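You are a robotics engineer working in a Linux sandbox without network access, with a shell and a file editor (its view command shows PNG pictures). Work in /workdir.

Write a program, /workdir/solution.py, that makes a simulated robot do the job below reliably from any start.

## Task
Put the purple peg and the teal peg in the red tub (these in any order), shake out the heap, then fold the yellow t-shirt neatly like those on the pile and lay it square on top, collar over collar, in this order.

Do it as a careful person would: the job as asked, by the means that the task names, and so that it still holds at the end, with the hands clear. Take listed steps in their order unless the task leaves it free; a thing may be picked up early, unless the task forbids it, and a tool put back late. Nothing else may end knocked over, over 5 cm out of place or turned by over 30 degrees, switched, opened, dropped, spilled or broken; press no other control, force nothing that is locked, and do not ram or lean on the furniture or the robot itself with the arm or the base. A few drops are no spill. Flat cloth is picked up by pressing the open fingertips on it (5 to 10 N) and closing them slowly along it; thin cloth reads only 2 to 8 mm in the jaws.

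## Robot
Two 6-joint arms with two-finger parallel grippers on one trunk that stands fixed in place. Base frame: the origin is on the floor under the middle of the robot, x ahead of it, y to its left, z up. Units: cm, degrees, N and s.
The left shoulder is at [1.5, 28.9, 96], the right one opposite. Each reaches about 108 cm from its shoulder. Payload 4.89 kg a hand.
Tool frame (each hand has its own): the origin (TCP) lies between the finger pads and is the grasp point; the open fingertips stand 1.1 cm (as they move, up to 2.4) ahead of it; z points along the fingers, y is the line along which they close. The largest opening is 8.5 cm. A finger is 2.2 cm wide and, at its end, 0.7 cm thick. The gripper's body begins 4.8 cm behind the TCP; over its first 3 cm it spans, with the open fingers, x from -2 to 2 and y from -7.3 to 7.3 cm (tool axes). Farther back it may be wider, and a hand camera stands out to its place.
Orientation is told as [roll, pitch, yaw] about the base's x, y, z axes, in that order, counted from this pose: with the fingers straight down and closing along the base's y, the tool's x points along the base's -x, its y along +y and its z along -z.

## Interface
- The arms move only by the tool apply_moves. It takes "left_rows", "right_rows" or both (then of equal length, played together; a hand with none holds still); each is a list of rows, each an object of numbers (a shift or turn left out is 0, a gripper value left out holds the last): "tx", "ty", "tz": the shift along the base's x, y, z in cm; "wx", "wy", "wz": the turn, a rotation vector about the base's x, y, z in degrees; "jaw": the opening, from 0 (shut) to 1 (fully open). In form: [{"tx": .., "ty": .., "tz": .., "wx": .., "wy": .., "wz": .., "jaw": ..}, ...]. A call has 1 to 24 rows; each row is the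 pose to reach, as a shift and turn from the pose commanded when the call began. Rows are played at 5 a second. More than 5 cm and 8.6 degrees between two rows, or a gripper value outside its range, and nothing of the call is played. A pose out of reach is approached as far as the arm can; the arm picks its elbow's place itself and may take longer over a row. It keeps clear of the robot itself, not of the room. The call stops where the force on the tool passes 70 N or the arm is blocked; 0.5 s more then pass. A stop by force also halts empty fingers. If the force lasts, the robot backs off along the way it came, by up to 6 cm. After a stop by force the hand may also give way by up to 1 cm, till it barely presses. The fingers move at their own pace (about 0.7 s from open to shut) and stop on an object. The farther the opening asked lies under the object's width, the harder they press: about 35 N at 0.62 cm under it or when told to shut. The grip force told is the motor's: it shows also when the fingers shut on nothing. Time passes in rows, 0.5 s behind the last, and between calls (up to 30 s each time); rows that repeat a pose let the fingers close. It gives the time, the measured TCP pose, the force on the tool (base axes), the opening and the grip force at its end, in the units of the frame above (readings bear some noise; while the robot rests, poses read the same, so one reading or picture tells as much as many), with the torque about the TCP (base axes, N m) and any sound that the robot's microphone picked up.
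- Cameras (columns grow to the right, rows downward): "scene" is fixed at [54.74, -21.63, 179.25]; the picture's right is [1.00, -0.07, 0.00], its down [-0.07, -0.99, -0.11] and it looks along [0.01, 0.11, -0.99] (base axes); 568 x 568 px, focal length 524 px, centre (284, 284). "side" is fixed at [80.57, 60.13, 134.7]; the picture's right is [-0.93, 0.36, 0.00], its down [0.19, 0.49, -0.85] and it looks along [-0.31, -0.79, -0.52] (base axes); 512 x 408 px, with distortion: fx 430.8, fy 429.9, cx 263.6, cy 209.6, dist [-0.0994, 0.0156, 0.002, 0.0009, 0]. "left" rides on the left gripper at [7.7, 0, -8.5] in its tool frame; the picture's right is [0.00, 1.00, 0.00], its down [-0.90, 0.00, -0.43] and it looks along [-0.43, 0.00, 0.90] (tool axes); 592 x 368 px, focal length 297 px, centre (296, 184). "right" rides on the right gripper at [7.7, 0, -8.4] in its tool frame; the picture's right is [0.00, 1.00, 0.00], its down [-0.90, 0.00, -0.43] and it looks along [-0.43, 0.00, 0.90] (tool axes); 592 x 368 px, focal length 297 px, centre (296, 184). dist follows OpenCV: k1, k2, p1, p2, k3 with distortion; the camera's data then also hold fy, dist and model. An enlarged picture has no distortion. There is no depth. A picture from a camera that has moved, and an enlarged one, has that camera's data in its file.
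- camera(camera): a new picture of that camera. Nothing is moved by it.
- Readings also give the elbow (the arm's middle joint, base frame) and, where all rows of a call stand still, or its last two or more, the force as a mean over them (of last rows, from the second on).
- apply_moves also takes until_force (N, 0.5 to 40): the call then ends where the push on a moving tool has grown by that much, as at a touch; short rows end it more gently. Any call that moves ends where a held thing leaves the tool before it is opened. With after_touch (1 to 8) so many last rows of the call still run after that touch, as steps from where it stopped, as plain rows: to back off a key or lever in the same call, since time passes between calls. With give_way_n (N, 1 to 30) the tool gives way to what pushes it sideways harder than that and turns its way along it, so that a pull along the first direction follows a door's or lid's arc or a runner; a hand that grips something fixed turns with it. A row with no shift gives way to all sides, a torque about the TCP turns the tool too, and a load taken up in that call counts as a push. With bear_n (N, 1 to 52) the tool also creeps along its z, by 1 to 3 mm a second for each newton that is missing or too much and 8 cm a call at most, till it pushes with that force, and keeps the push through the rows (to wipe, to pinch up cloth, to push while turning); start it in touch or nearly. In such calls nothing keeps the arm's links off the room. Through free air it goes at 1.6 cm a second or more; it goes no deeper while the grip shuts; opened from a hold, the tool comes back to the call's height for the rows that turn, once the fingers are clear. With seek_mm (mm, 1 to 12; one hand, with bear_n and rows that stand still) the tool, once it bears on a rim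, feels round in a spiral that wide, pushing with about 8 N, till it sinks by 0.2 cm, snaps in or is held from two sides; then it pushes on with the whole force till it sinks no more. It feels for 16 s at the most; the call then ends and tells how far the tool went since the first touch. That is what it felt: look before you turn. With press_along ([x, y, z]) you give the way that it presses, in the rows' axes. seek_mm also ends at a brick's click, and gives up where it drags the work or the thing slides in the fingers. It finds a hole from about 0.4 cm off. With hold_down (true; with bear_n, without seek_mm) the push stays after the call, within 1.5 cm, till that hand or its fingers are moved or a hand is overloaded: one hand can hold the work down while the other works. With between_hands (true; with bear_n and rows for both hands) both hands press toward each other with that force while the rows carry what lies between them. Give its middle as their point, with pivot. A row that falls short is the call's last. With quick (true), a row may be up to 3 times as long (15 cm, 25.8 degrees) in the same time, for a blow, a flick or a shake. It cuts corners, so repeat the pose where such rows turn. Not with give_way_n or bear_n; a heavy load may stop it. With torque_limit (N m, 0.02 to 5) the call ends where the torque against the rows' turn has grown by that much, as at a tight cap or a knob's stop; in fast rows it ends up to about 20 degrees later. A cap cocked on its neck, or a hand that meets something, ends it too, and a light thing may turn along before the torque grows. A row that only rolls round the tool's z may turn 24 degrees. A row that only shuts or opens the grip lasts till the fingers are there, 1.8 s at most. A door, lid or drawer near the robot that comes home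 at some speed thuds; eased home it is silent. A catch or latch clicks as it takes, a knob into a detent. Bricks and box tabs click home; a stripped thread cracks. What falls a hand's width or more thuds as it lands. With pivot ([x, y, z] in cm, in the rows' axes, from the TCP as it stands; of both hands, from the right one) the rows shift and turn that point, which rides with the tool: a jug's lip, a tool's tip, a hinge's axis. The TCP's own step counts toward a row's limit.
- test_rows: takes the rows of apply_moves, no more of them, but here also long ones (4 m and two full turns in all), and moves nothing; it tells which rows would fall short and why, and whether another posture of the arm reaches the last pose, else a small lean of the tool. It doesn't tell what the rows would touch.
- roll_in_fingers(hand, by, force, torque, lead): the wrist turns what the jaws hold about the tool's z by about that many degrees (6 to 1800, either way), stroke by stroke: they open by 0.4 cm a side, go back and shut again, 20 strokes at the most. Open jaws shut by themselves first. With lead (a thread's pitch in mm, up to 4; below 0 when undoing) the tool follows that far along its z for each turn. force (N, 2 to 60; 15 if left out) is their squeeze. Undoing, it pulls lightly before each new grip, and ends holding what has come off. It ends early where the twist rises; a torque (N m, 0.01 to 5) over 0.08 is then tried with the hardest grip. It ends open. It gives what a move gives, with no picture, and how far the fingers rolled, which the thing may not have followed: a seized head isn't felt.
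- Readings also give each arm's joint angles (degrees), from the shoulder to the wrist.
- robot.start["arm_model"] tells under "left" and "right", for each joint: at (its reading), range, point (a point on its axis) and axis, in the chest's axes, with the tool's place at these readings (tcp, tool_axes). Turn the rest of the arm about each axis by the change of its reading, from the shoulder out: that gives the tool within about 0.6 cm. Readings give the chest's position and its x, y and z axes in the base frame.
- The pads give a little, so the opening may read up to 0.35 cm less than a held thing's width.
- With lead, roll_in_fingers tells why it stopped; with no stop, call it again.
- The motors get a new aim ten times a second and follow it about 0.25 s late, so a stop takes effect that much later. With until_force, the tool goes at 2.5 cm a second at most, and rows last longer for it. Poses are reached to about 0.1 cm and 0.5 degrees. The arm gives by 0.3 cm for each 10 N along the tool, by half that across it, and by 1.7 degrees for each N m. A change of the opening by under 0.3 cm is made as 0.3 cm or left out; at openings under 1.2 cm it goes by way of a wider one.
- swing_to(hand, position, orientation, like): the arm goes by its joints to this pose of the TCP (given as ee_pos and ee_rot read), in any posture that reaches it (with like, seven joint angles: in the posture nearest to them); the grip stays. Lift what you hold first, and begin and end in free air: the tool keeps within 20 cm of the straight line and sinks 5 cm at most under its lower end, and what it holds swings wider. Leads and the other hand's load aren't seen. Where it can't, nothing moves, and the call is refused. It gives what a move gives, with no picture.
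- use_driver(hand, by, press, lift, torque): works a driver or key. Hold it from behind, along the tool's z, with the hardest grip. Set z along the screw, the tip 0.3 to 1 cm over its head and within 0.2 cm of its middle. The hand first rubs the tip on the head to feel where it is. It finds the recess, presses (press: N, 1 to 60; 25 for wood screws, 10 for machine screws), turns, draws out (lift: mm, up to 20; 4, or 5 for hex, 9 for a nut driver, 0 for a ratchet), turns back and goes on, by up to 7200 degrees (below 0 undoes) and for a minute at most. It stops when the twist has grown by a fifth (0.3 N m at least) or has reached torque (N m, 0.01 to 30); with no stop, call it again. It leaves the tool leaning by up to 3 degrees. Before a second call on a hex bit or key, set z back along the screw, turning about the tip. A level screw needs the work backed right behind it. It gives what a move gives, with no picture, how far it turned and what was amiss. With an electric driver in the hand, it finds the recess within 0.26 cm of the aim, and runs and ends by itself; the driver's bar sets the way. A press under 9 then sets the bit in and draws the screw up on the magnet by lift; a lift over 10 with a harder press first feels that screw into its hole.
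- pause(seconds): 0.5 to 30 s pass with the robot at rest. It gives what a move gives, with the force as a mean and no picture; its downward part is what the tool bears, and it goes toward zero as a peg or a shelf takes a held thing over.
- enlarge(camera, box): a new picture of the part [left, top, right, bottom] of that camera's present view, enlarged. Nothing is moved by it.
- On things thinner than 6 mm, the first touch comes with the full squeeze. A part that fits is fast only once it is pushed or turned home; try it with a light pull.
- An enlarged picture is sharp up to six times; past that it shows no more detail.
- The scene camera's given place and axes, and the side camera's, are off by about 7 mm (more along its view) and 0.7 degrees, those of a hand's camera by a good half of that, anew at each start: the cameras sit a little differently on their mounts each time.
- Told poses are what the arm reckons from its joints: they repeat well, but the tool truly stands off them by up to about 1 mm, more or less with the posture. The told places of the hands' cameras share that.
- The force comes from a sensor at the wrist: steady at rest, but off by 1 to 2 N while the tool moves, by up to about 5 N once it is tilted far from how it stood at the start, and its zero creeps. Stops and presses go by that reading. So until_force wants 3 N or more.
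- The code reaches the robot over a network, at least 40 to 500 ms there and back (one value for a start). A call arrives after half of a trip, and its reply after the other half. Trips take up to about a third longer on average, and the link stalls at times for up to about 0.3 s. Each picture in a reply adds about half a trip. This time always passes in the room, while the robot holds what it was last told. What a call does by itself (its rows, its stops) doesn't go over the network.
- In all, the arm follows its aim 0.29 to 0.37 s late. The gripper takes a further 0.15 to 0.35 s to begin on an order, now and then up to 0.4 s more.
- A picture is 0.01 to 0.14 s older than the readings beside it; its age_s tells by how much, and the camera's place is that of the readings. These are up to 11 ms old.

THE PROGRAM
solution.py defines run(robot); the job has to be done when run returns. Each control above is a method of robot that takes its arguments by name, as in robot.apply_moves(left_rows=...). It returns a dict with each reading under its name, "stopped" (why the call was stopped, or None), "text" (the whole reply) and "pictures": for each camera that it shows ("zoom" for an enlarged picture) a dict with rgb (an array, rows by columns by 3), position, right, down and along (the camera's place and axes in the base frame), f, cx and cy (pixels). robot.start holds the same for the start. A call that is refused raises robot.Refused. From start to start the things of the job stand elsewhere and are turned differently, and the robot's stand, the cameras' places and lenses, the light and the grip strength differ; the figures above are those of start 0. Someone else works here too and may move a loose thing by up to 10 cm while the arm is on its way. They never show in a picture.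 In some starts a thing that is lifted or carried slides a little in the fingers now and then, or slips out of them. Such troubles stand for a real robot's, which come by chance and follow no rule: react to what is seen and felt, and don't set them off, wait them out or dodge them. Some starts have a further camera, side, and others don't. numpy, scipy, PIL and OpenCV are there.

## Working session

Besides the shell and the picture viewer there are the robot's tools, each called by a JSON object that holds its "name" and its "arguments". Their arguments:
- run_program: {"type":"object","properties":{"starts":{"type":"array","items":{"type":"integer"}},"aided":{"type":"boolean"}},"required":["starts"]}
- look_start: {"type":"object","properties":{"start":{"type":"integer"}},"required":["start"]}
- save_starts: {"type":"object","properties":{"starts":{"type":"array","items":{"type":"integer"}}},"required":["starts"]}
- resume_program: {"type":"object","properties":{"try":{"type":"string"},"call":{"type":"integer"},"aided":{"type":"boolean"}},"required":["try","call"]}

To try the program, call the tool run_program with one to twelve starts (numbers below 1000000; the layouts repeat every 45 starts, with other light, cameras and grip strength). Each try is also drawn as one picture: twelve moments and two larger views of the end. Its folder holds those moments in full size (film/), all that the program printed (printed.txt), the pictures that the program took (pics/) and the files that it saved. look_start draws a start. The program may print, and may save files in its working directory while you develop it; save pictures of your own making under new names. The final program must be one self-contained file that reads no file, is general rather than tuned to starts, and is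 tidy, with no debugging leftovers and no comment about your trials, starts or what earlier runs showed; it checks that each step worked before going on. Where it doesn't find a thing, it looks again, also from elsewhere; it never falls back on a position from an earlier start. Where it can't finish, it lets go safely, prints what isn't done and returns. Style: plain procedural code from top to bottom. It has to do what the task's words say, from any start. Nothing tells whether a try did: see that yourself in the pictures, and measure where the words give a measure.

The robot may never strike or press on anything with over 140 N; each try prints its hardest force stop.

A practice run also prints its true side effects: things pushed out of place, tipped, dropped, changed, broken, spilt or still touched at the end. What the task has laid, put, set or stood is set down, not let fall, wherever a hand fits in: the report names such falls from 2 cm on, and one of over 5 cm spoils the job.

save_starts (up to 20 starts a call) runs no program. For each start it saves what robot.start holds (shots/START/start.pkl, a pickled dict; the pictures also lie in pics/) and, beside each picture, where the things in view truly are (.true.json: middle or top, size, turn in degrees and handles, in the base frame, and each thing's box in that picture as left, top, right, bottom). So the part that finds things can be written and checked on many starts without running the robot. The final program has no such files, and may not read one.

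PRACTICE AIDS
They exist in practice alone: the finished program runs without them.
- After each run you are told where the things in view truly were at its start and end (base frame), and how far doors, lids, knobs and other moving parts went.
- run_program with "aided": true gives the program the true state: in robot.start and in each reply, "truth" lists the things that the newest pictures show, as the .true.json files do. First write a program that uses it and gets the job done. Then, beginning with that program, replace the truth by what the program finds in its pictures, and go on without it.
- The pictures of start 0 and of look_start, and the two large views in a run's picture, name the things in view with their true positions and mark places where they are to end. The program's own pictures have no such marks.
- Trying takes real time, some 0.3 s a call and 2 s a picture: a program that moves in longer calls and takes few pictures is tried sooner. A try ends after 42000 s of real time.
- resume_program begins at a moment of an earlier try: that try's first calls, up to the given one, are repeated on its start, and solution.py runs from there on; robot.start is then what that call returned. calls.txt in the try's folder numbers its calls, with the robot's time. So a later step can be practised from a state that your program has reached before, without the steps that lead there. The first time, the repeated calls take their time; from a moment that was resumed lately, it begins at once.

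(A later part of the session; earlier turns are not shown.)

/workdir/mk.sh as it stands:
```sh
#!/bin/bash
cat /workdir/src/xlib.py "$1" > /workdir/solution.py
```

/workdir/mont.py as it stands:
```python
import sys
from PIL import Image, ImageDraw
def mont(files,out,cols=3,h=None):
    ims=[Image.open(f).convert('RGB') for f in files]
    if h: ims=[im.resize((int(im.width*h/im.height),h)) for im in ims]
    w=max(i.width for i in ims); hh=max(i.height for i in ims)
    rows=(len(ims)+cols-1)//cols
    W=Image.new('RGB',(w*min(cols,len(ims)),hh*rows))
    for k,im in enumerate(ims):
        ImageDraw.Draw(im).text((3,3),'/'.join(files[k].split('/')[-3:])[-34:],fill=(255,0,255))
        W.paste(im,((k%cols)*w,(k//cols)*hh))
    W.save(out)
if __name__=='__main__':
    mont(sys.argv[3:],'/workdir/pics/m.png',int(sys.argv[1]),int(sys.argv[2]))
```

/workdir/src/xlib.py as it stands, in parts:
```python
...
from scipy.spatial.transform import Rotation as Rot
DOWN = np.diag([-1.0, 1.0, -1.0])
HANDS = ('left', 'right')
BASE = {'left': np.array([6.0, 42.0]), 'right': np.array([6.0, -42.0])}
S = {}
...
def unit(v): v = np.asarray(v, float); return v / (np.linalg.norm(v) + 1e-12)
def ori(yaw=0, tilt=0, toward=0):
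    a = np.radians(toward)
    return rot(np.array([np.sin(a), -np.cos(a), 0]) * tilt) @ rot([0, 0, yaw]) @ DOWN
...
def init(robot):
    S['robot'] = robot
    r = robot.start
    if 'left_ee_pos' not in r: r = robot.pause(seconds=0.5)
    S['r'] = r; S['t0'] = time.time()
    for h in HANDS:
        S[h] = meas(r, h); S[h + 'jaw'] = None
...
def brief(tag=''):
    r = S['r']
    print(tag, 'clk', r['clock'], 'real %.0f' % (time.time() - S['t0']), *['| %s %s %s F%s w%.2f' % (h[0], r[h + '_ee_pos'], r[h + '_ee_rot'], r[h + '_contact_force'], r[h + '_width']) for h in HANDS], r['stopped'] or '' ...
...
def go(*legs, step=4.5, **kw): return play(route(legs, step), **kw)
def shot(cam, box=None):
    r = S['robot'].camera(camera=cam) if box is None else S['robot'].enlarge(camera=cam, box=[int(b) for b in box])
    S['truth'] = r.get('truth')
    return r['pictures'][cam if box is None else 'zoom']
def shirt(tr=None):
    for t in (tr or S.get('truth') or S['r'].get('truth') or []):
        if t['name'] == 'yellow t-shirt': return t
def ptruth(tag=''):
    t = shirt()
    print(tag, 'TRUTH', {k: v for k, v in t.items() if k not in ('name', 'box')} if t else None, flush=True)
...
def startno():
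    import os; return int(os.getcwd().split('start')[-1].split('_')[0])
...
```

View /workdir/pics/m.png

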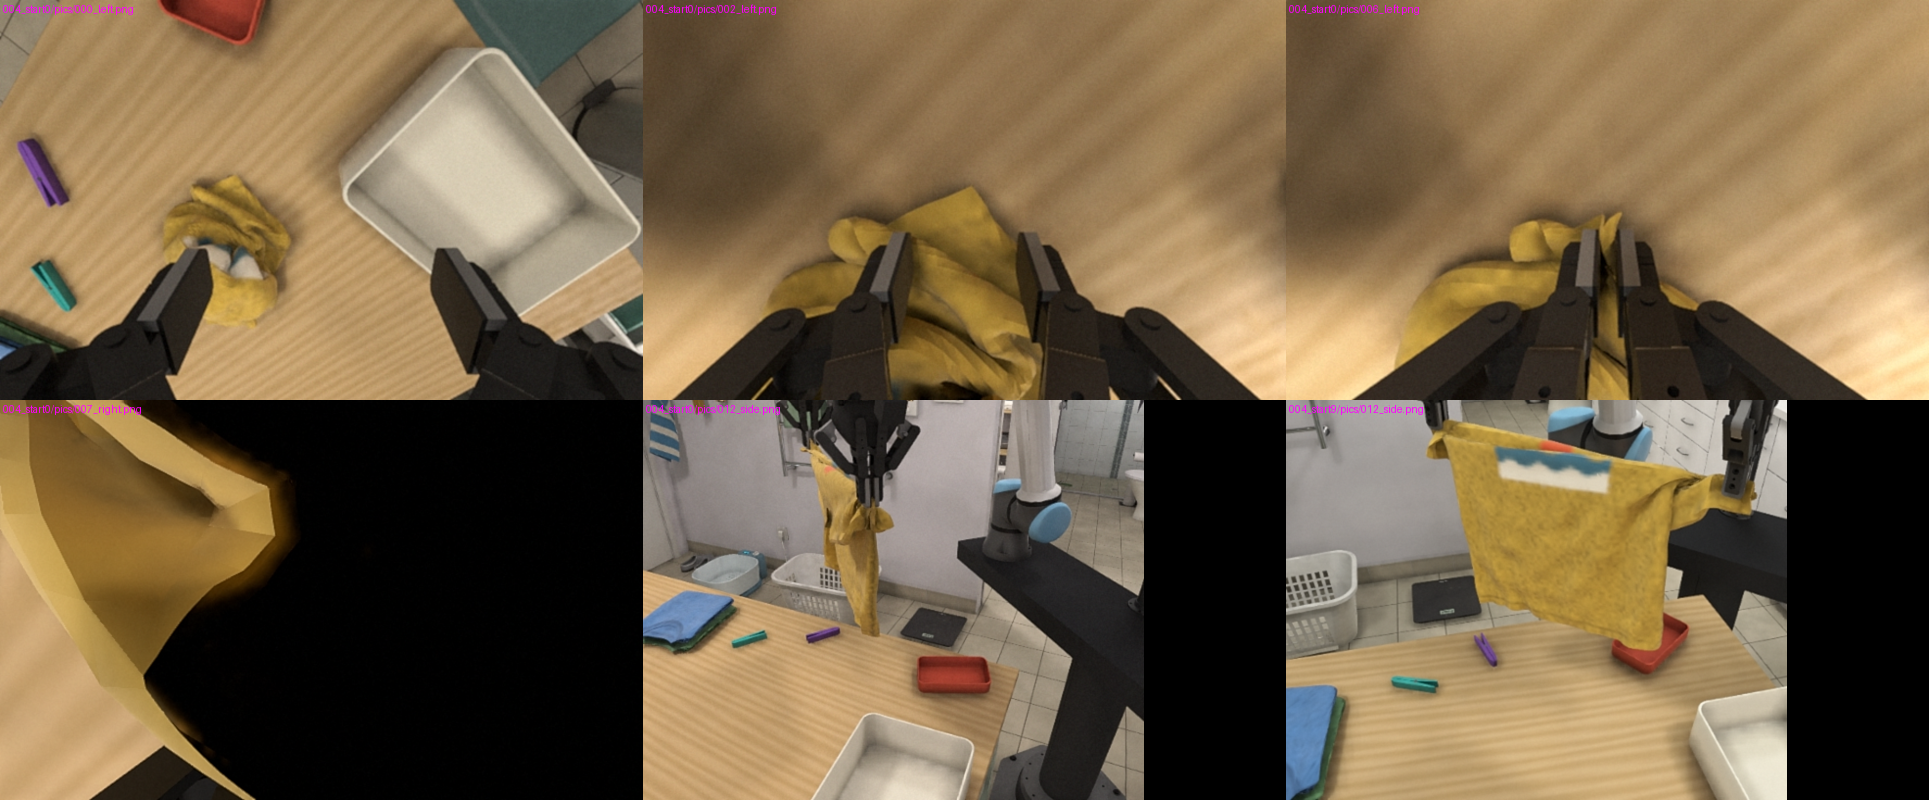

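```bash
cd /workdir; python3 - <<'E'
s=open('src/xlib.py').read()
s=s.replace("DOWN = np.diag","_LOG = open('log.txt', 'a')\ndef print(*a, flush=True): _LOG.write(' '.join(str(x) for x in a) + '\\n'); _LOG.flush()\nDOWN = np.diag",1)
s+='''
TZ = 74.0
def stretch(h, p, R):
    a = R[:, 2]; c = np.asarray(p, float) - 24.2 * a - np.array([*BASE[h], 96.0])
    sg = -1 if h == 'left' else 1
    q = np.arctan2(c[1], c[0]) - sg * np.arcsin(13.4 / np.hypot(c[0], c[1]))
    n = np.array([-np.sin(q), np.cos(q), 0]); m = unit(np.cross(a, n))
    return np.linalg.norm(c - 10 * m - sg * 13.4 * n)
def lean(h, p, yaw, toward, least=0, most=75, lim=80.3):
    for t in np.arange(least, most + 1, 1.0):
        R = ori(yaw, t, toward)
        if stretch(h, p, R) <= lim: break
    return R
def ext(w): return 2.4 - (5.7 - np.sqrt(5.7 ** 2 - (w / 2 - 0.5) ** 2))
def tcp_for(xy, R, w, h=0.0):
    """TCP that puts the lowest corner of the fingertips at xy, h above the table"""
    x = R[:, 0] * (-1 if R[2, 0] > 0 else 1)
    k = min(1.0, abs(x[2]) / 0.1)
    tip = ext(w) * R[:, 2] + 1.1 * x * k
    return np.array([xy[0], xy[1], TZ + h]) - tip
def qpinch(tg, w, n=3, h=0.0, pre=()):
    """tg: hand -> (xy, R)"""
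    legs = list(pre) + [{k: (tcp_for(xy, R, w, 2.5), R, w / 8.5) for k, (xy, R) in tg.items()}]
    legs.append({**{k: (tcp_for(xy, R, w, h), R, w / 8.5) for k, (xy, R) in tg.items()}, 'n': 3})
    go(*legs); brief('down')
    legs = [{k: (tcp_for(xy, R, w * (1 - (i + 1) / n), h) + [0, 0, 0.01 * i], R, w * (1 - (i + 1) / n) / 8.5) for k, (xy, R) in tg.items()} for i in range(n)]
    go(*legs); brief('shut')
def look(tag, cams=('left', 'right', 'scene')):
    out = {c: shot(c) for c in cams}
    ptruth(tag)
    pickle.dump({'pics': out, 'truth': S['truth'], 'r': {k: v for k, v in S['r'].items() if k != 'pictures'}}, open(tag + '.pkl', 'wb'))
    for c in cams: cv2.imwrite('%s_%s.png' % (tag, c), out[c]['rgb'][:, :, ::-1])
    return out
def lookpose(H):
    return {'left': ([H[0] - 19, H[1] + 14, 120], ori(-10), 1.0), 'right': ([H[0] - 19, H[1] - 22, 120], ori(10), 1.0)}
'''
open('src/xlib.py','w').write(s)
E
cat > src/e3.py <<'E'
VAR = {0: (3, 0.0, 5.1, 4.5, 2.5), 7: (1, 0.0, 5.1, 4.5, 1.0), 9: (3, 0.1, 5.1, 3.5, 2.5), 4: (1, -0.1, 6, 5.5, 1.5), 14: (5, 0.0, 6, 4.5, 1.5), 17: (2, 0.0, 5.1, 5.5, 3.2),
       10: (3, 0.0, 5.1, 4.5, 1.0), 3: (2, -0.1, 6, 4.5, 2.5)}
def run(robot):
    init(robot); no = startno(); n, hh, w1, w2, inset = VAR[no]
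    t = shirt(robot.start['truth']); H = np.array(t['centre'])[:2]
    sg = 1 if t['neck'][0] > H[0] else -1
    a = H + sg * np.array([9.3, -1.5]); b = H + sg * np.array([-9.3, 1.8])
    far, near = (a, b) if sg > 0 else (b, a)
    Rr = lean('right', [*far, 86], 160, 0); Rl = ori(0)
    Rr = lean('right', [*far, 86], 0, 0)
    qpinch({'left': (near, Rl), 'right': (far, Rr)}, w1, n, hh + 0.2, pre=[{'left': ([*near, 88], Rl, w1 / 8.5), 'right': ([*far, 88], Rr, w1 / 8.5)}])
    xn, xf = H[0] - 22, H[0] + 17.5
    y0 = H[1] + 6
    Rr = lean('right', [xf, y0, 104], 0, 10, most=60)
    go({'left': ([*near, 88], None), 'right': ([*far, 88], None)},
       {'left': ([xn, y0, 104], None), 'right': ([xf, y0, 104], Rr)}); brief('up'); ptruth()
    if min(S['r']['left_width'], S['r']['right_width']) < 0.1: return
    shot('side')
    Rr = lean('right', [xf, y0 - 25, 79], 0, 0)
    go({'left': ([xn, y0 - 5, 96], None), 'right': ([xf, y0 - 5, 96], None), 'step': 3.5},
       {'left': ([xn + 2, y0 - 22, 78.5], None), 'right': ([xf - 1, y0 - 24, 78.5], Rr), 'step': 3.5},
       {'left': (None, None, 0.6), 'right': (None, None, 0.6)})
    brief('laid')
    go({'left': (S['left'][0] + [0, 0, 9], None), 'right': (S['right'][0] + [0, 0, 9], None)}, lookpose(H)); brief('look')
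    look('a')
    t = shirt(); oc = np.array(t['own_corners'])[:, :2]
    hem = sorted([oc[0], oc[1]], key=lambda p: p[0])
    e = unit(hem[1] - hem[0]); up = np.array([e[1], -e[0]])
    near = hem[0] + e * 1.0 + up * (inset - 1); far = hem[1] - e * 1.0 + up * (inset - 1)
    yaw = np.degrees(np.arctan2(e[1], e[0]))
    hn, hf = ('left', 'right') if sg > 0 else ('right', 'left')
    hn, hf = hf, hn
    hn, hf = ('right', 'left') if sg < 0 else ('left', 'right')
    Rn = ori(yaw); Rf = lean(hf, [*far, 84], yaw, yaw, most=35)
    print('near', hn, near, 'far', hf, far, 'yaw', yaw)
    qpinch({hn: (near, Rn), hf: (far, Rf)}, w2, n, hh, pre=[{hn: ([*near, 86], Rn, w2 / 8.5), hf: ([*far, 86], Rf, w2 / 8.5)}])
    look('b', ('left', 'right'))
    d = np.linalg.norm(far - near); yc = H[1] - 3
    turn = -90 if hn == 'left' else 90
    m = (near + far) / 2; legs = [{hn: ([*near, 86], None), hf: ([*far, 86], None)}]
    x1 = H[0] + 14
    for k, (x, z, an) in enumerate([(m[0], 100, 0.3), (m[0], 112, 0.7), (x1 - 8, 117, 1.0), (x1, 117, 1.0)]):
        g = np.radians(yaw + (turn - yaw) * an); ee = np.array([np.cos(g), np.sin(g)]) * d / 2
        c = np.array([x, m[1] + (yc - m[1]) * an])
        leg = {}
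        for h, s in ((hn, -1), (hf, 1)):
            p = [*(c + s * ee), z]
            leg[h] = (p, lean(h, p, np.degrees(g), 0, least=20 * an))
        legs.append(leg)
    go(*legs); brief('hang2'); ptruth()
    if min(S['r']['left_width'], S['r']['right_width']) < 0.1: return
    look('c', ('side', 'scene'))
    x2 = H[0] - 23
    go({h: ([x1 - 6, S[h][0][1], 106], None) for h in HANDS},
       {**{h: ([x2 + 6, S[h][0][1], 83], ori(turn, 30, 0)) for h in HANDS}, 'step': 3.5},
       {**{h: ([x2, S[h][0][1], 77.5], ori(turn, 40, 0)) for h in HANDS}, 'step': 3.0},
       {h: (None, None, 0.4) for h in HANDS}); brief('laid2')
    go({h: (S[h][0] + [-4, 0, 5], None) for h in HANDS}, lookpose(H)); brief('look')
    look('d')
    S['r'] = robot.pause(seconds=1); brief('pause')
E
./mk.sh src/e3.py; cat > mock0.py <<'E'
import pickle,sys,os,json,numpy as np
os.makedirs('/tmp/mk/x_start0',exist_ok=True); os.chdir('/tmp/mk/x_start0'); open('log.txt','w')
src=open('/workdir/solution.py').read(); g={}; exec(compile(src,'solution.py','exec'),g)
class R:
    Refused=Exception
    def __init__(s,no):
        s.start=pickle.load(open(f'/workdir/shots/{no}/start.pkl','rb')); s.start['truth']=json.load(open(f'/workdir/shots/{no}/pics/000_scene.true.json'))['things']
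        s.p={h:g['meas'](s.start,h) for h in g['HANDS']}; s.t=0
    def rep(s):
        r=dict(s.start); r['clock']=round(s.t,1); r['text']=''
        for h in s.p:
            r[h+'_ee_pos']=list(np.round(s.p[h][0],1).tolist()); r[h+'_ee_rot']=np.round(g['Rot'].from_matrix(s.p[h][1]@g['DOWN']).as_euler('xyz',degrees=True),1).tolist(); r[h+'_width']=0.4
        r['pictures']=dict(r['pictures']); 
        t=[dict(x) for x in r['truth']]; H=np.array(g['shirt'](t)['centre'])
        g['shirt'](t)['own_corners']=[H+[-16,6,0],H+[12,6,0],H,H]; r['truth']=t
        return r
    def apply_moves(s,**k):
        for h in s.p:
            rows=k.get(h+'_rows')
            if not rows: continue
            assert len(rows)<=24
            p0,R0=s.p[h]; last=(p0,R0)
            for w in rows:
                p=p0+[w['tx'],w['ty'],w['tz']]; Rr=g['rot']([w['wx'],w['wy'],w['wz']])@R0
                assert np.linalg.norm(p-last[0])<=5 and np.linalg.norm(g['rv'](Rr@last[1].T))<=8.6
                st=g['stretch'](h,p,Rr)
                if st>81.5: print('REACH',h,p.round(1),round(st,1))
                last=(p,Rr)
            s.p[h]=last; n=len(rows)
        s.t+=n*.2+.7
        return s.rep()
    def camera(s,camera): return s.rep()
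    def pause(s,seconds): return s.rep()
for no in map(int,sys.argv[1:]):
    g['startno']=lambda:no; print('start',no); r=R(no); g['run'](r); print(r.t)
E
python3 mock0.py 0 7 9 4 14 17 10 3; cut -c1-170 /tmp/mk/x_start0/log.txt | grep -v TRUTH | head -12
```

```text
start 0
32.2
start 7
30.800000000000004
start 9
31.6
start 4
31.199999999999996
start 14
32.60000000000001
start 17
30.800000000000004
start 10
REACH right [99.5  7.7 97.6] 82.4
REACH right [101.2   9.2 100.8] 83.7
REACH right [102.8  10.8 104. ] 85.3
REACH right [102.8   9.1 101.3] 84.1
REACH right [102.8   7.5  98.7] 83.0
REACH right [102.8   5.8  96. ] 82.0
32.2
start 3
32.00000000000001
   >> ['']
down clk 4.3 real 0 | l [71.6, -2.3, 76.2] [0.0, 0.0, 0.0] F[0.0, 0.0, 0.0] w0.40 | r [91.0, -5.6, 76.3] [0.0, -5.0, 0.0] F[0.0, 0.0, 0.0] w0.40 
   >> ['']
shut clk 5.6 real 0 | l [71.6, -2.3, 76.6] [0.0, 0.0, 0.0] F[0.0, 0.0, 0.0] w0.40 | r [90.9, -5.6, 76.7] [0.0, -5.0, 0.0] F[0.0, 0.0, 0.0] w0.40 
   >> ['']
up clk 7.9 real 0 | l [58.9, 1.9, 104.0] [0.0, 0.0, 0.0] F[0.0, 0.0, 0.0] w0.40 | r [98.4, 1.9, 104.0] [9.5, -43.2, -3.8] F[0.0, 0.0, 0.0] w0.40 
   >> ['']
laid clk 11.0 real 0 | l [60.9, -20.1, 78.5] [0.0, 0.0, 0.0] F[0.0, 0.0, 0.0] w0.40 | r [97.4, -22.1, 78.5] [-0.0, -9.0, 0.0] F[0.0, 0.0, 0.0] w0.40 
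   >> ['']
look clk 14.3 real 0 | l [61.9, 9.9, 120.0] [0.0, 0.0, -10.0] F[0.0, 0.0, 0.0] w0.40 | r [61.9, -26.1, 120.0] [0.0, 0.0, 10.0] F[0.0, 0.0, 0.0] w0.40 
near left [65.9  0.4] far right [91.9  0.4] yaw 0.0
   >> ['']
```

```bash
cd /workdir; cat >> src/xlib.py <<'E'
def wrap(a, p=360): return (a + p / 2) % p - p / 2
def thing(name, key='centre'):
    for t in S['robot'].start['truth']:
        if t['name'] == name and key in t: return t
def pegs_aided():
    tub = thing('red tub'); ty = wrap(tub['yaw'], 180); e = np.array([np.cos(np.radians(ty)), np.sin(np.radians(ty))]); f = np.array([-e[1], e[0]])
    go({'left': ([55, 30, 112], ori(0))})
    for name, s in (('purple peg', 1), ('teal peg', -1)):
        t = thing(name); c = t['centre'][:2]; R = ori(wrap(t['yaw'], 180))
        go({'right': ([*c, 88], R, 0.5)}, {'right': ([*c, 76.5], R)}, {'right': (None, None, 0.17)}); brief('peg')
        p = np.array(tub['centre'][:2]) + s * (1.8 * f + 1.5 * e)
        go({'right': ([*c, 88], R)}, {'right': ([*p, 88], ori(ty))}, {'right': ([*p, 77.3], None), 'step': 3}, {'right': (None, None), 'n': 2}, {'right': (None, None, 0.3)}); brief('put')
        go({'right': ([*p, 90], None)})
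E
python3 - <<'E'
s=open('/workdir/src/e3.py').read()
s=s.replace("""    hn, hf = ('left', 'right') if sg > 0 else ('right', 'left')
    hn, hf = hf, hn
    hn, hf = ('right', 'left') if sg < 0 else ('left', 'right')
""","""    hn, hf = ('right', 'left') if sg > 0 else ('left', 'right')
""")
s=s.replace("    sg = 1 if","    pegs_aided()\n    go(lookpose(H)); look('s')\n    sg = 1 if")
s=s.replace("y0 = H[1] + 6\n","y0 = H[1] + 6; yf = min(y0, 0)\n").replace("[xf, y0","[xf, yf").replace("[xf - 1, y0 - 24","[xf - 1, yf - 23")
open('/workdir/src/e3.py','w').write(s)
s=open('/workdir/mock0.py').read()
s=s.replace("s.start['truth']=json.load(open(f'/workdir/shots/{no}/pics/000_scene.true.json'))['things']","s.start['truth']=sum([json.load(open(f'/workdir/shots/{no}/pics/000_{c}.true.json'))['things'] for c in ('scene','left','right','side')],[])")
open('/workdir/mock0.py','w').write(s)
E
./mk.sh src/e3.py; python3 mock0.py 0 7 9 4 14 17 10 3
```

```text
start 0
54.8
start 7
52.0
start 9
55.0
start 4
57.7
start 14
56.0
start 17
54.400000000000006
start 10
REACH right [96.3 10.8 86. ] 83.6
REACH right [96.1 10.8 82.4] 83.3
REACH right [96.  10.8 78.9] 83.2
REACH right [96.  10.8 78. ] 83.2
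REACH right [96.  10.8 77.2] 83.3
REACH right [96.  10.8 76.4] 83.3
REACH right [95.9 10.8 76.5] 83.2
REACH right [95.8 10.8 76.6] 83.2
REACH right [95.8 10.8 76.6] 83.2
REACH right [96.  10.8 79.7] 83.2
REACH right [96.1 10.8 82.9] 83.3
REACH right [96.3 10.8 86. ] 83.6
REACH right [95.9  8.6 89.5] 82.4
54.6
start 3
54.6
```

{"name": "run_program", "arguments": {"starts": [0,7,9,4,14,17,10,3], "aided": true}}

```text
start 0: the program ran to its end; ended at 46 s after 33 calls; force stops 0; side effects: none; picture: runs/005_start0/film.png
truly, at the start (base frame, cm): purple peg middle [68.5, -25.4, 74.8], turned 7.0 degrees; red tub top [46.1, 0.0, 74.4], turned 158.0 degrees; teal peg middle [85.9, -29.9, 74.8], turned -168.0 degrees; yellow t-shirt middle [80.9, -4.1, 77.2], its own corners (two of the hem, then the upper outer ends) [[75.6, -10.0, 74.1], [80.1, -4.3, 74.1], [91.3, -7.5, 74.1], [71.6, -2.5, 74.1]], the middle of its top edge [88.4, 0.3, 74.5], 20% lying open; small washing basket middle [70.2, 26.7, 78.2], turned -132.0 degrees; red tub middle [46.1, 0.0, 75.5], turned -22.0 degrees
truly, at the end (base frame, cm): purple peg middle [48.1, 0.9, 75.2], turned -22.0 degrees; red tub top [46.0, -0.2, 74.4], turned 159.0 degrees; teal peg middle [44.0, -1.4, 75.2], turned 158.0 degrees; yellow t-shirt middle [77.8, -5.1, 76.3], its own corners (two of the hem, then the upper outer ends) [[75.5, -10.4, 74.2], [81.5, -5.0, 74.1], [94.0, -4.7, 74.1], [64.8, 0.2, 74.1]], the middle of its top edge [77.5, 1.4, 74.2], 27% lying open

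start 7: the program ran to its end; ended at 67 s after 33 calls; force stops 0; side effects: none; picture: runs/005_start7/film.png
truly, at the start (base frame, cm): purple peg middle [64.5, -25.1, 74.8], turned -31.0 degrees; red tub top [43.5, -5.2, 74.4], turned 140.0 degrees; teal peg middle [76.5, -29.4, 74.8], turned -81.0 degrees; yellow t-shirt middle [73.8, -4.1, 77.2], its own corners (two of the hem, then the upper outer ends) [[68.6, -10.0, 74.1], [73.0, -4.3, 74.1], [84.2, -7.5, 74.1], [64.5, -2.5, 74.1]], the middle of its top edge [81.3, 0.3, 74.5], 20% lying open; small washing basket middle [65.8, 26.3, 78.2], turned -150.0 degrees; red tub middle [43.5, -5.2, 75.5], turned -40.0 degrees
truly, at the end (base frame, cm): purple peg middle [45.7, -5.1, 75.2], turned -41.0 degrees; red tub top [43.4, -5.4, 74.4], turned 140.0 degrees; teal peg middle [41.0, -5.8, 75.2], turned -39.0 degrees; yellow t-shirt middle [72.8, -8.6, 74.8], its own corners (two of the hem, then the upper outer ends) [[52.4, -22.1, 75.5], [51.9, 6.6, 75.1], [82.9, 12.0, 74.1], [80.3, -25.9, 75.0]], the middle of its top edge [90.6, -8.6, 74.7], 84% lying open

start 9: the program ran to its end; ended at 84 s after 33 calls; force stops 1, the hardest at 70 N; side effects: none; picture: runs/005_start9/film.png
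truly, at the start (base frame, cm): purple peg middle [63.3, -27.7, 74.8], turned -121.0 degrees; red tub top [45.4, -1.8, 74.4], turned 169.0 degrees; teal peg middle [77.2, -33.4, 74.8], turned 112.0 degrees; yellow t-shirt middle [74.7, -5.8, 77.2], its own corners (two of the hem, then the upper outer ends) [[79.9, 0.1, 74.1], [75.5, -5.6, 74.1], [64.3, -2.4, 74.1], [84.0, -7.4, 74.1]], the middle of its top edge [67.2, -10.2, 74.5], 21% lying open; red tub middle [45.4, -1.8, 75.5], turned -11.0 degrees; small washing basket middle [66.4, 27.8, 78.2], turned -137.0 degrees
truly, at the end (base frame, cm): purple peg middle [67.3, -32.4, 74.8], turned -123.0 degrees; red tub top [44.7, -4.9, 74.4], turned 169.0 degrees; teal peg middle [43.5, -3.3, 75.2], turned 169.0 degrees; yellow t-shirt middle [71.5, -5.7, 74.9], its own corners (two of the hem, then the upper outer ends) [[53.6, -21.7, 75.3], [56.5, 4.1, 75.6], [79.6, 5.4, 74.1], [83.6, -23.0, 75.3]], the middle of its top edge [90.6, -1.8, 74.6], 74% lying open

start 4: the program ran to its end; ended at 65 s after 34 calls; force stops 0; side effects: none; picture: runs/005_start4/film.png
truly, at the start (base frame, cm): purple peg middle [64.0, -32.4, 74.8], turned -104.0 degrees; red tub top [43.8, -0.8, 74.4], turned 138.0 degrees; teal peg middle [77.9, -44.2, 74.8], turned 47.0 degrees; yellow t-shirt middle [74.7, -12.9, 77.2], its own corners (two of the hem, then the upper outer ends) [[79.9, -7.0, 74.1], [75.5, -12.7, 74.1], [64.3, -9.4, 74.1], [84.0, -14.5, 74.1]], the middle of its top edge [67.2, -17.2, 74.5], 21% lying open; small washing basket middle [65.1, 21.1, 78.2], turned -134.0 degrees; red tub middle [43.8, -0.8, 75.5], turned -42.0 degrees
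truly, at the end (base frame, cm): purple peg middle [44.2, -0.5, 75.2], turned 136.0 degrees; red tub top [41.8, -0.8, 74.4], turned 138.0 degrees; teal peg middle [39.9, -1.5, 75.2], turned -40.0 degrees; yellow t-shirt middle [71.0, -12.9, 74.9], its own corners (two of the hem, then the upper outer ends) [[52.7, -28.5, 75.5], [53.1, -4.2, 75.0], [77.5, -0.4, 74.1], [83.3, -31.0, 75.1]], the middle of its top edge [90.1, -8.9, 74.5], 73% lying open

start 14: the program ran to its end; ended at 93 s after 33 calls; force stops 0; side effects: none; picture: runs/005_start14/film.png
truly, at the start (base frame, cm): purple peg middle [68.8, -22.0, 74.8], turned 38.0 degrees; red tub top [43.7, 4.9, 74.4], turned 164.0 degrees; teal peg middle [81.5, -34.7, 74.8], turned -82.0 degrees; yellow t-shirt middle [77.3, -0.5, 77.2], its own corners (two of the hem, then the upper outer ends) [[72.1, -6.5, 74.1], [76.5, -0.7, 74.1], [87.8, -4.0, 74.1], [68.0, 1.0, 74.1]], the middle of its top edge [84.9, 3.8, 74.5], 20% lying open; red tub middle [43.7, 4.9, 75.5], turned -16.0 degrees; small washing basket middle [72.7, 33.4, 78.2], turned -148.0 degrees
truly, at the end (base frame, cm): purple peg middle [45.4, 5.9, 75.2], turned -16.0 degrees; red tub top [43.6, 4.6, 74.4], turned 165.0 degrees; teal peg middle [41.6, 3.2, 75.2], turned -15.0 degrees; yellow t-shirt middle [75.2, -6.3, 74.7], its own corners (two of the hem, then the upper outer ends) [[53.0, -17.7, 74.8], [55.7, 10.1, 75.2], [87.1, 14.6, 74.9], [83.1, -21.8, 74.1]], the middle of its top edge [90.7, -6.7, 74.2], 86% lying open

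start 17: the program ran to its end; ended at 66 s after 33 calls; force stops 0; side effects: none; picture: runs/005_start17/film.png
truly, at the start (base frame, cm): purple peg middle [65.5, -29.8, 74.8], turned -54.0 degrees; red tub top [39.8, 1.1, 74.4], turned 141.0 degrees; teal peg middle [74.8, -29.1, 74.8], turned -88.0 degrees; yellow t-shirt middle [74.7, -5.8, 77.2], its own corners (two of the hem, then the upper outer ends) [[79.9, 0.1, 74.1], [75.5, -5.6, 74.1], [64.3, -2.4, 74.1], [84.0, -7.4, 74.1]], the middle of its top edge [67.2, -10.2, 74.5], 21% lying open; small washing basket middle [67.7, 27.4, 78.2], turned -123.0 degrees; red tub middle [39.8, 1.1, 75.5], turned -39.0 degrees; folded blue t-shirt middle [97.6, -45.6, 77.1], turned -33.0 degrees; folded green t-shirt middle [97.5, -44.0, 75.0], turned -36.0 degrees
truly, at the end (base frame, cm): purple peg middle [41.9, 1.4, 75.2], turned -39.0 degrees; red tub top [39.6, 0.9, 74.4], turned 142.0 degrees; teal peg middle [37.2, 0.4, 75.2], turned -37.0 degrees; yellow t-shirt middle [69.9, -7.8, 74.5], its own corners (two of the hem, then the upper outer ends) [[52.3, -23.1, 76.1], [53.8, 4.0, 74.7], [79.8, 15.8, 74.1], [80.3, -28.0, 75.2]], the middle of its top edge [89.9, -6.1, 74.4], 88% lying open

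start 10: the program crashed; ended at 36 s after 29 calls; force stops 0; side effects: none; picture: runs/005_start10/film.png
truly, at the start (base frame, cm): purple peg middle [78.0, -19.0, 74.8], turned -123.0 degrees; red tub top [59.4, 10.1, 74.4], turned 156.0 degrees; teal peg middle [88.2, -19.8, 74.8], turned 51.0 degrees; yellow t-shirt middle [85.3, 4.8, 77.2], its own corners (two of the hem, then the upper outer ends) [[90.5, 10.7, 74.1], [86.1, 5.0, 74.1], [74.9, 8.2, 74.1], [94.6, 3.2, 74.1]], the middle of its top edge [77.8, 0.4, 74.5], 21% lying open; red tub middle [59.4, 10.1, 75.5], turned -24.0 degrees; small washing basket middle [77.0, 36.1, 78.2], turned -147.0 degrees
truly, at the end (base frame, cm): purple peg middle [61.5, 11.3, 75.2], turned 156.0 degrees; red tub top [59.5, 10.3, 74.4], turned 156.0 degrees; teal peg middle [81.8, -11.7, 74.8], turned 21.0 degrees; yellow t-shirt middle [85.3, 4.8, 77.2], its own corners (two of the hem, then the upper outer ends) [[90.5, 10.7, 74.1], [86.1, 5.0, 74.1], [74.9, 8.2, 74.1], [94.6, 3.2, 74.1]], the middle of its top edge [77.8, 0.4, 74.5], 21% lying open; red tub middle [59.5, 10.3, 75.5], turned -24.0 degrees; small washing basket middle [77.0, 36.1, 78.2], turned -147.0 degrees; folded green t-shirt middle [109.8, -29.8, 75.0], turned -35.0 degrees; folded blue t-shirt middle [110.0, -31.4, 77.1], turned -33.0 degrees
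Traceback (most recent call last):
  File "solution.py", line 197, in run
    go({h: ([x1 - 6, S[h][0][1], 106], None) for h in HANDS},
    ~~^^^^^^^^^^^^^^^^^^^^^^^^^^^^^^^^^^^^^^^^^^^^^^^^^^^^^^^
  File "solution.py", line 74, in go
    def go(*legs, step=4.5, **kw): return play(route(legs, step), **kw)
                                          ~~~~^^^^^^^^^^^^^^^^^^^^^^^^^
  File "solution.py", line 45, in play
    r = S['r'] = S['robot'].apply_moves(**args, **kw)
                 ~~~~~~~~~~~~~~~~~~~~~~^^^^^^^^^^^^^^
Refused: row 1 steps farther than a row can; nothing moved

start 3: the program ran to its end; ended at 51 s after 33 calls; force stops 0; side effects: none; picture: runs/005_start3/film.png
truly, at the start (base frame, cm): purple peg middle [72.6, -30.4, 74.8], turned -32.0 degrees; red tub top [52.5, 0.8, 74.4], turned 107.0 degrees; teal peg middle [88.3, -33.4, 74.8], turned 13.0 degrees; yellow t-shirt middle [84.4, -7.6, 77.2], its own corners (two of the hem, then the upper outer ends) [[79.2, -13.5, 74.1], [83.6, -7.8, 74.1], [94.8, -11.1, 74.1], [75.1, -6.1, 74.1]], the middle of its top edge [91.9, -3.3, 74.5], 20% lying open; red tub middle [52.5, 0.8, 75.5], turned -73.0 degrees; small washing basket middle [73.9, 23.7, 78.2], turned -135.0 degrees
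truly, at the end (base frame, cm): purple peg middle [54.4, -0.3, 75.2], turned -71.0 degrees; red tub top [52.2, 0.8, 74.4], turned 108.0 degrees; teal peg middle [50.0, 1.5, 75.2], turned -73.0 degrees; yellow t-shirt middle [84.4, -7.6, 77.2], its own corners (two of the hem, then the upper outer ends) [[79.2, -13.5, 74.1], [83.6, -7.8, 74.1], [94.8, -11.1, 74.1], [75.1, -6.1, 74.1]], the middle of its top edge [91.9, -3.3, 74.5], 20% lying open
```

```bash
cd /workdir; grep -v TRUTH runs/005_start0/log.txt | cut -c1-200
```

```text
peg clk 5.9 real 27 | l [55.02, 29.98, 112.01] [0.0, 0.0, 0.0] F[0.6, 0.2, 0.1] w8.53 | r [68.49, -25.38, 76.49] [0.1, 0.2, 7.1] F[0.0, 0.1, 0.1] w1.64 
put clk 10.6 real 54 | l [55.03, 29.98, 112.0] [0.0, 0.0, 0.0] F[0.2, 0.3, 0.3] w8.53 | r [48.16, 1.08, 77.26] [-0.1, 0.0, -22.0] F[-0.4, -0.1, 0.5] w2.52 
peg clk 16.4 real 84 | l [55.02, 29.98, 112.0] [0.0, 0.0, 0.0] F[0.5, 0.3, 0.3] w8.53 | r [85.84, -29.86, 76.49] [0.2, 0.2, 12.0] F[0.0, -0.1, 0.7] w1.64 
put clk 21.9 real 121 | l [55.03, 29.99, 112.0] [0.0, 0.0, 0.0] F[0.1, 0.1, 0.3] w8.53 | r [43.99, -1.07, 77.31] [-0.1, -0.1, -22.0] F[0.0, -0.1, 0.3] w2.52 
   >> ['left hand out of reach, approached as far as the arm can: row 12 (row 12: the arm would meet the other arm; short by 2.4 cm and 0.0 degrees)']
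down clk 29.4 real 156 | l [71.52, -2.21, 87.23] [0.1, -0.1, -0.1] F[0.4, 0.1, 0.6] w5.12 | r [90.45, -5.57, 84.83] [-0.2, -4.9, 0.1] F[0.4, 0.2, 0.4] w5.12 
shut clk 32.7 real 323 | l [71.66, -2.36, 76.9] [-0.2, -0.2, -0.1] F[-0.1, -0.1, 6.9] w0.20 | r [90.88, -5.58, 76.78] [0.3, -5.3, 0.0] F[0.5, 0.4, 2.6] w0.40 
   >> ['right hand out of reach, approached as far as the arm can: row 3 (row 3: the arm would meet the other arm; short by 1.5 cm and 0.0 degrees)']
up clk 34.0 real 375 | l [71.61, -2.36, 88.07] [0.0, 0.0, -0.1] F[-0.3, 0.4, 0.5] w0.20 | r [90.32, -5.66, 86.51] [0.2, -5.3, 0.0] F[-0.2, 0.1, -0.6] w0.36 
   >> ['right hand out of reach, approached as far as the arm can: row 2 (row 2: joint 3 at its end (1 is at the shoulder); short by 2.6 cm and 0.0 degrees)']
laid clk 35.4 real 420 | l [66.5, -2.6, 91.18] [0.0, 0.1, -0.1] F[0.3, -0.2, -0.1] w0.20 | r [91.81, -5.55, 88.34] [0.2, -5.3, 0.0] F[0.3, -0.3, -0.4] w0.36 
   >> ['right hand out of reach, approached as far as the arm can: row 1 (row 1: joint 3 at its end (1 is at the shoulder); short by 3.3 cm and 0.0 degrees)']
look clk 36.3 real 449 | l [66.54, -2.62, 95.62] [0.0, 0.1, -0.1] F[0.4, 0.0, -0.1] w0.20 | r [91.65, -5.65, 89.55] [0.3, -5.4, 0.0] F[-0.3, 0.0, -0.3] w0.36 
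near right [ 77.26140942 -10.78397506] far left [81.72302664 -6.47359911] yaw 44.01223960036017
   >> ['left hand out of reach, approached as far as the arm can: row 2 (row 2: the arm would meet the other arm; short by 1.8 cm and 4.0 degrees)']
down clk 37.9 real 492 | l [70.11, -3.56, 93.4] [0.1, 0.1, 10.5] F[0.0, 0.1, 0.6] w4.44 | r [86.84, -7.31, 88.37] [0.0, -4.0, 14.5] F[0.2, 0.1, -0.1] w4.52 
   >> ['left hand out of reach, approached as far as the arm can: row 1 (row 1: the arm would meet the other arm; short by 3.9 cm and 6.0 degrees)']
shut clk 39.5 real 508 | l [70.21, -3.56, 93.19] [0.0, 0.1, 10.9] F[-0.1, 0.3, 0.6] w3.04 | r [84.97, -8.01, 86.0] [-0.5, -2.9, 20.4] F[0.1, 0.2, 0.1] w3.04 
   >> ['left hand out of reach, approached as far as the arm can: row 1 (row 1: the arm would meet the other arm; short by 3.3 cm and 0.0 degrees)']
hang2 clk 40.6 real 514 | l [70.39, -3.57, 93.11] [0.0, 0.1, 10.9] F[-0.4, 0.2, 0.4] w3.04 | r [83.0, -8.72, 85.99] [-0.5, -3.0, 20.4] F[0.2, 0.4, 0.2] w3.04 
   >> ['left hand out of reach, approached as far as the arm can: row 1 (row 1: the arm would meet the other arm; short by 2.5 cm and 0.0 degrees)']
laid2 clk 41.7 real 520 | l [71.46, -3.55, 93.83] [0.0, 0.1, 10.9] F[0.0, -0.2, 0.2] w3.04 | r [83.98, -8.73, 89.33] [-0.5, -2.9, 20.3] F[-0.3, -0.1, -0.4] w3.04 
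look clk 44.6 real 528 | l [61.83, 9.82, 120.05] [0.0, 0.1, -10.0] F[0.1, 0.1, 0.3] w8.53 | r [61.93, -26.06, 119.99] [0.4, -0.2, 10.4] F[-0.2, 0.0, 0.3] w8.53 
pause clk 46.4 real 535 | l [61.88, 9.83, 120.06] [0.0, 0.1, -10.0] F[-0.2, 0.1, -0.1] w8.53 | r [61.91, -26.06, 120.0] [0.3, -0.2, 10.4] F[0.1, 0.3, 0.1] w8.53 
```

```bash
cd /workdir; for s in 7 9 4 14 17; do echo "== $s"; grep -v TRUTH runs/005_start$s/log.txt | sed -n '5,$p' | sed -E 's/\| ([lr]) (\[[^]]*\]) \[[^]]*\]/|\1\2/g' | cut -c1-150; done; python3 mont.py 4 300 $(for s in 7 9 4 14 17; do for f in a_left a_right d_left d_right; do echo runs/005_start$s/$f.png; done; done)
```

```text
== 7
down clk 29.3 real 199 |l[64.56, -2.38, 76.5] F[-1.3, -0.3, 8.0] w5.18 |r[83.08, -5.58, 76.37] F[-0.6, -0.8, 3.7] w5.15 
shut clk 32.3 real 397 |l[64.54, -2.4, 76.94] F[0.6, -1.1, 6.9] w0.58 |r[83.03, -5.59, 76.7] F[0.9, 0.7, 2.7] w0.45 
up clk 34.7 real 499 |l[51.89, 1.96, 103.97] F[3.6, -0.6, -0.7] w0.51 |r[91.28, -0.01, 103.92] F[-3.1, 0.3, 0.1] w0.45 
laid clk 39.2 real 619 |l[53.78, -20.15, 78.45] F[-0.4, -0.2, 0.6] w5.12 |r[90.3, -22.98, 78.51] F[0.4, -0.2, 0.1] w5.09 
look clk 43.4 real 660 |l[54.82, 9.92, 119.98] F[0.1, -0.6, -0.2] w8.51 |r[54.86, -26.12, 120.0] F[0.2, 0.2, 0.4] w8.48 
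near right [60.29805258  1.03762171] far left [87.10194742 -0.63762171] yaw -3.5763343749973515
down clk 48.1 real 692 |l[87.76, -0.66, 76.4] F[-0.3, 0.3, 5.8] w4.51 |r[60.39, 1.07, 76.44] F[-0.3, -0.7, 7.6] w4.51 
shut clk 49.9 real 738 |l[87.76, -0.72, 76.64] F[0.2, -0.7, 4.5] w0.19 |r[60.44, 1.04, 76.74] F[0.9, -0.6, 7.3] w0.32 
hang2 clk 54.7 real 858 |l[87.74, 6.25, 117.13] F[0.5, -0.3, 1.7] w0.19 |r[87.78, -20.48, 117.13] F[0.1, 0.3, 0.4] w0.29 
laid2 clk 60.9 real 971 |l[50.81, 6.34, 77.53] F[0.7, 0.2, 1.6] w3.39 |r[50.81, -20.5, 77.48] F[0.9, 0.5, 0.9] w3.36 
look clk 64.9 real 984 |l[54.79, 9.9, 120.01] F[0.3, -0.1, 0.2] w8.51 |r[54.8, -26.11, 119.98] F[0.2, 0.0, 0.3] w8.51 
pause clk 67.2 real 995 |l[54.8, 9.94, 120.0] F[0.1, 0.0, 0.4] w8.51 |r[54.82, -26.1, 119.96] F[-0.2, -0.3, 0.4] w8.51 
== 9
   >> ['stops so far: 1, the hardest at 70 N', 'stopped in row 3 (right hand): the held thing left the tool; the commanded pose is now the measured on
   >> ['stops so far: 1, the hardest at 70 N']
peg clk 20.9 real 113 |l[55.03, 30.0, 111.99] F[0.4, 0.1, 0.2] w8.52 |r[77.23, -33.46, 76.5] F[0.1, 0.0, 0.5] w1.64 
   >> ['stops so far: 1, the hardest at 70 N']
put clk 26.5 real 146 |l[55.03, 30.0, 111.99] F[0.4, -0.1, -0.1] w8.52 |r[43.55, -3.33, 77.31] F[0.3, -0.6, 0.4] w2.52 
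   >> ['stops so far: 1, the hardest at 70 N']
   >> ['stops so far: 1, the hardest at 70 N']
   >> ['stops so far: 1, the hardest at 70 N']
down clk 37.0 real 290 |l[65.46, -4.31, 76.39] F[0.6, 0.4, 2.3] w5.16 |r[84.01, -7.57, 76.59] F[-1.2, -0.2, 6.1] w5.16 
   >> ['stops so far: 1, the hardest at 70 N']
shut clk 39.5 real 468 |l[65.39, -4.32, 76.71] F[0.4, 0.2, 1.5] w0.44 |r[84.01, -7.55, 77.02] F[0.4, 1.2, 6.5] w0.48 
   >> ['stops so far: 1, the hardest at 70 N']
up clk 42.0 real 584 |l[52.79, 0.21, 104.02] F[4.4, 0.1, -0.6] w0.44 |r[92.11, 0.02, 103.99] F[-4.5, 0.6, -0.8] w0.44 
   >> ['stops so far: 1, the hardest at 70 N']
laid clk 46.7 real 711 |l[54.71, -21.81, 78.48] F[0.4, 0.4, 0.4] w5.08 |r[91.17, -22.97, 78.49] F[0.0, -0.3, 0.3] w5.12 
   >> ['left hand out of reach, approached as far as the arm can: row 2 (row 2: the arm would meet the other arm; short by 1.7 cm and 0.0 degrees)', '
look clk 48.1 real 733 |l[54.66, -21.76, 85.83] F[0.5, -0.2, -0.4] w5.08 |r[91.18, -23.02, 87.46] F[0.6, -0.4, 0.2] w5.12 
near left [62.25901347 -5.38451778] far right [83.82929646  0.48994226] yaw 15.23448644629273
   >> ['stops so far: 1, the hardest at 70 N']
down clk 52.7 real 764 |l[62.36, -5.47, 76.64] F[0.4, 0.0, 7.1] w3.52 |r[83.86, 0.52, 76.61] F[-0.5, -0.5, 3.4] w3.52 
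   >> ['stops so far: 1, the hardest at 70 N']
shut clk 64.2 real 1049 |l[62.35, -5.48, 76.81] F[0.2, -0.6, 6.9] w0.40 |r[83.9, 0.49, 76.7] F[-0.6, -0.4, 4.3] w0.40 
   >> ['stops so far: 1, the hardest at 70 N']
hang2 clk 70.4 real 1177 |l[88.74, 2.39, 117.06] F[1.0, 0.6, -0.3] w0.32 |r[88.75, -20.0, 117.09] F[0.0, 0.2, -0.4] w0.40 
   >> ['stops so far: 1, the hardest at 70 N']
laid2 clk 76.2 real 1273 |l[51.78, 2.32, 77.48] F[2.0, 0.8, -0.1] w3.44 |r[51.69, -19.94, 77.62] F[-0.9, 0.7, -0.3] w3.36 
   >> ['stops so far: 1, the hardest at 70 N']
look clk 80.3 real 1287 |l[55.76, 8.19, 119.94] F[0.1, -0.1, 0.2] w8.48 |r[55.77, -27.84, 120.03] F[0.2, -0.1, 0.1] w8.52 
pause clk 83.6 real 1299 |l[55.74, 8.18, 119.94] F[-0.6, 0.1, 0.4] w8.48 |r[55.72, -27.84, 120.03] F[0.2, -0.3, 0.6] w8.52 
== 4
down clk 34.6 real 290 |l[65.44, -11.46, 76.19] F[-0.2, 0.2, 4.6] w6.08 |r[84.05, -14.61, 76.28] F[-1.8, 0.5, 7.2] w6.11 
shut clk 36.4 real 427 |l[65.44, -11.42, 76.68] F[0.5, 0.1, 3.7] w0.51 |r[84.09, -14.62, 76.93] F[-0.4, 1.2, 7.6] w0.72 
up clk 38.7 real 530 |l[52.76, -6.87, 104.02] F[3.6, 0.2, -1.0] w0.45 |r[92.11, -6.87, 103.96] F[-4.1, -0.2, 0.0] w0.67 
laid clk 42.8 real 661 |l[54.66, -28.88, 78.52] F[0.0, -0.6, -0.1] w5.09 |r[91.15, -29.87, 78.55] F[-0.3, -0.3, 0.0] w5.15 
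   >> ['left hand out of reach, approached as far as the arm can: row 1 (row 1: the arm would meet the other arm; short by 1.7 cm and 0.0 degrees)']
look clk 43.8 real 677 |l[54.67, -28.84, 81.31] F[0.1, -0.2, -0.3] w5.09 |r[91.2, -29.91, 82.99] F[-0.3, -0.2, -0.4] w5.15 
near left [ 63.10679718 -11.95811388] far right [82.80943058 -5.39056942] yaw 18.434948822922017
down clk 47.3 real 711 |l[63.2, -12.13, 76.29] F[-0.1, -0.8, 8.4] w5.60 |r[82.83, -5.37, 76.24] F[-0.5, -0.9, 7.1] w5.60 
shut clk 48.9 real 745 |l[63.23, -12.13, 76.8] F[0.4, -1.4, 8.7] w0.45 |r[82.87, -5.44, 76.68] F[0.1, -0.7, 7.3] w0.32 
hang2 clk 54.1 real 878 |l[88.66, -5.51, 117.11] F[-0.8, 0.2, -1.7] w0.32 |r[88.61, -26.29, 117.08] F[-0.9, -0.4, -0.6] w0.32 
laid2 clk 59.2 real 1007 |l[51.8, -5.64, 78.14] F[3.3, -0.3, 13.3] w3.23 |r[51.72, -26.32, 77.54] F[-0.3, -0.3, -0.4] w3.39 
look clk 63.3 real 1043 |l[55.62, 1.2, 119.36] F[0.0, 0.0, -0.8] w8.51 |r[55.69, -34.91, 120.01] F[-0.5, -0.4, 0.0] w8.51 
pause clk 65.3 real 1050 |l[55.61, 1.17, 119.35] F[0.0, 0.0, -0.7] w8.51 |r[55.67, -34.89, 120.0] F[-0.6, -0.2, -0.4] w8.51 
== 14
down clk 34.8 real 287 |l[68.0, 1.24, 76.27] F[-0.6, -0.1, 5.1] w6.08 |r[86.62, -1.97, 76.24] F[0.0, -0.2, 4.6] w6.08 
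shut clk 42.4 real 676 |l[68.01, 1.22, 76.87] F[0.4, -0.7, 3.7] w0.68 |r[86.56, -2.0, 76.72] F[0.6, 0.2, 1.9] w0.44 
up clk 44.9 real 754 |l[55.31, 5.51, 104.07] F[4.0, -0.6, -1.4] w0.65 |r[94.71, 0.07, 104.12] F[-5.4, -0.2, -1.3] w0.44 
laid clk 49.6 real 887 |l[57.25, -16.5, 78.51] F[0.0, -0.1, -0.3] w5.12 |r[93.81, -22.92, 78.48] F[0.1, -0.3, 0.1] w5.07 
look clk 54.1 real 937 |l[58.29, 13.48, 119.98] F[-0.1, -0.6, -0.3] w8.53 |r[58.39, -22.53, 119.99] F[-0.1, 0.1, -0.5] w8.53 
near right [6.48548554e+01 1.84062837e-02] far left [91.56181181 -2.21492805] yaw -4.780162964637686
down clk 60.0 real 982 |l[92.0, -2.24, 76.54] F[-0.1, 1.0, 2.6] w4.52 |r[64.95, 0.03, 76.41] F[-0.3, 0.1, 4.3] w4.55 
shut clk 72.5 real 1244 |l[91.96, -2.28, 76.76] F[-0.2, 0.4, 1.7] w0.21 |r[64.97, -0.03, 76.65] F[0.1, -0.4, 4.4] w0.88 
hang2 clk 79.0 real 1369 |l[91.29, 9.93, 116.97] F[-0.6, 0.9, -1.1] w0.21 |r[91.26, -16.88, 116.97] F[-0.4, -0.6, -0.2] w0.47 
laid2 clk 84.8 real 1471 |l[54.26, 9.9, 77.55] F[0.0, 1.3, -0.8] w3.41 |r[54.25, -16.92, 77.51] F[-1.4, -1.0, -0.1] w3.41 
look clk 89.0 real 1499 |l[58.25, 13.52, 119.98] F[0.1, 0.0, -0.7] w8.48 |r[58.22, -22.46, 120.01] F[0.1, -0.4, -0.1] w8.48 
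pause clk 92.7 real 1511 |l[58.23, 13.5, 120.0] F[-0.2, -0.2, -0.9] w8.48 |r[58.24, -22.48, 119.98] F[0.0, -0.2, 0.2] w8.48 
== 17
down clk 29.8 real 281 |l[65.43, -4.3, 76.41] F[0.1, -0.3, 3.9] w5.14 |r[84.01, -7.5, 76.48] F[-1.1, 0.1, 5.8] w5.11 
shut clk 32.7 real 480 |l[65.4, -4.35, 76.72] F[0.3, -0.3, 2.1] w0.38 |r[84.03, -7.53, 76.9] F[-0.1, 0.8, 5.8] w0.49 
up clk 35.1 real 582 |l[52.68, 0.24, 104.08] F[3.5, 0.2, -0.4] w0.38 |r[92.12, 0.08, 104.13] F[-4.0, -0.8, -0.1] w0.49 
laid clk 39.1 real 694 |l[54.69, -21.82, 78.53] F[-0.2, 0.0, 0.0] w5.08 |r[91.16, -23.0, 78.55] F[0.0, 0.1, 0.4] w5.08 
   >> ['left hand out of reach, approached as far as the arm can: row 2 (row 2: the arm would meet the other arm; short by 1.7 cm and 0.0 degrees)']
look clk 40.1 real 707 |l[54.64, -21.81, 85.85] F[0.3, -0.5, -0.6] w5.08 |r[91.16, -22.93, 87.49] F[0.3, 0.2, 0.4] w5.08 
near left [59.64449439 -4.50806743] far right [84.97112359 -0.33334834] yaw 9.360190801913328
down clk 43.5 real 732 |l[59.72, -4.51, 76.23] F[-0.6, 0.1, 7.9] w5.53 |r[85.0, -0.36, 76.19] F[-0.2, -0.3, 3.2] w5.53 
shut clk 49.3 real 886 |l[59.77, -4.53, 76.68] F[-0.6, 1.4, 6.9] w0.45 |r[85.01, -0.38, 76.62] F[-0.2, -1.0, 3.8] w0.63 
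hang2 clk 54.8 real 1040 |l[88.73, 4.02, 116.92] F[0.4, 0.5, -0.2] w0.38 |r[88.67, -21.67, 117.11] F[0.1, 0.0, -0.7] w0.45 
laid2 clk 60.5 real 1166 |l[51.82, 4.05, 77.54] F[0.9, 1.5, 0.4] w3.39 |r[51.71, -21.64, 77.52] F[-0.2, -0.7, -0.3] w3.43 
look clk 64.4 real 1190 |l[55.76, 8.26, 120.03] F[0.0, -0.3, -0.6] w8.50 |r[55.71, -27.87, 120.03] F[0.1, 0.0, 0.2] w8.50 
pause clk 66.3 real 1196 |l[55.76, 8.24, 120.0] F[0.2, -0.2, -0.4] w8.47 |r[55.73, -27.86, 120.0] F[-0.4, 0.1, 0.0] w8.50 
```

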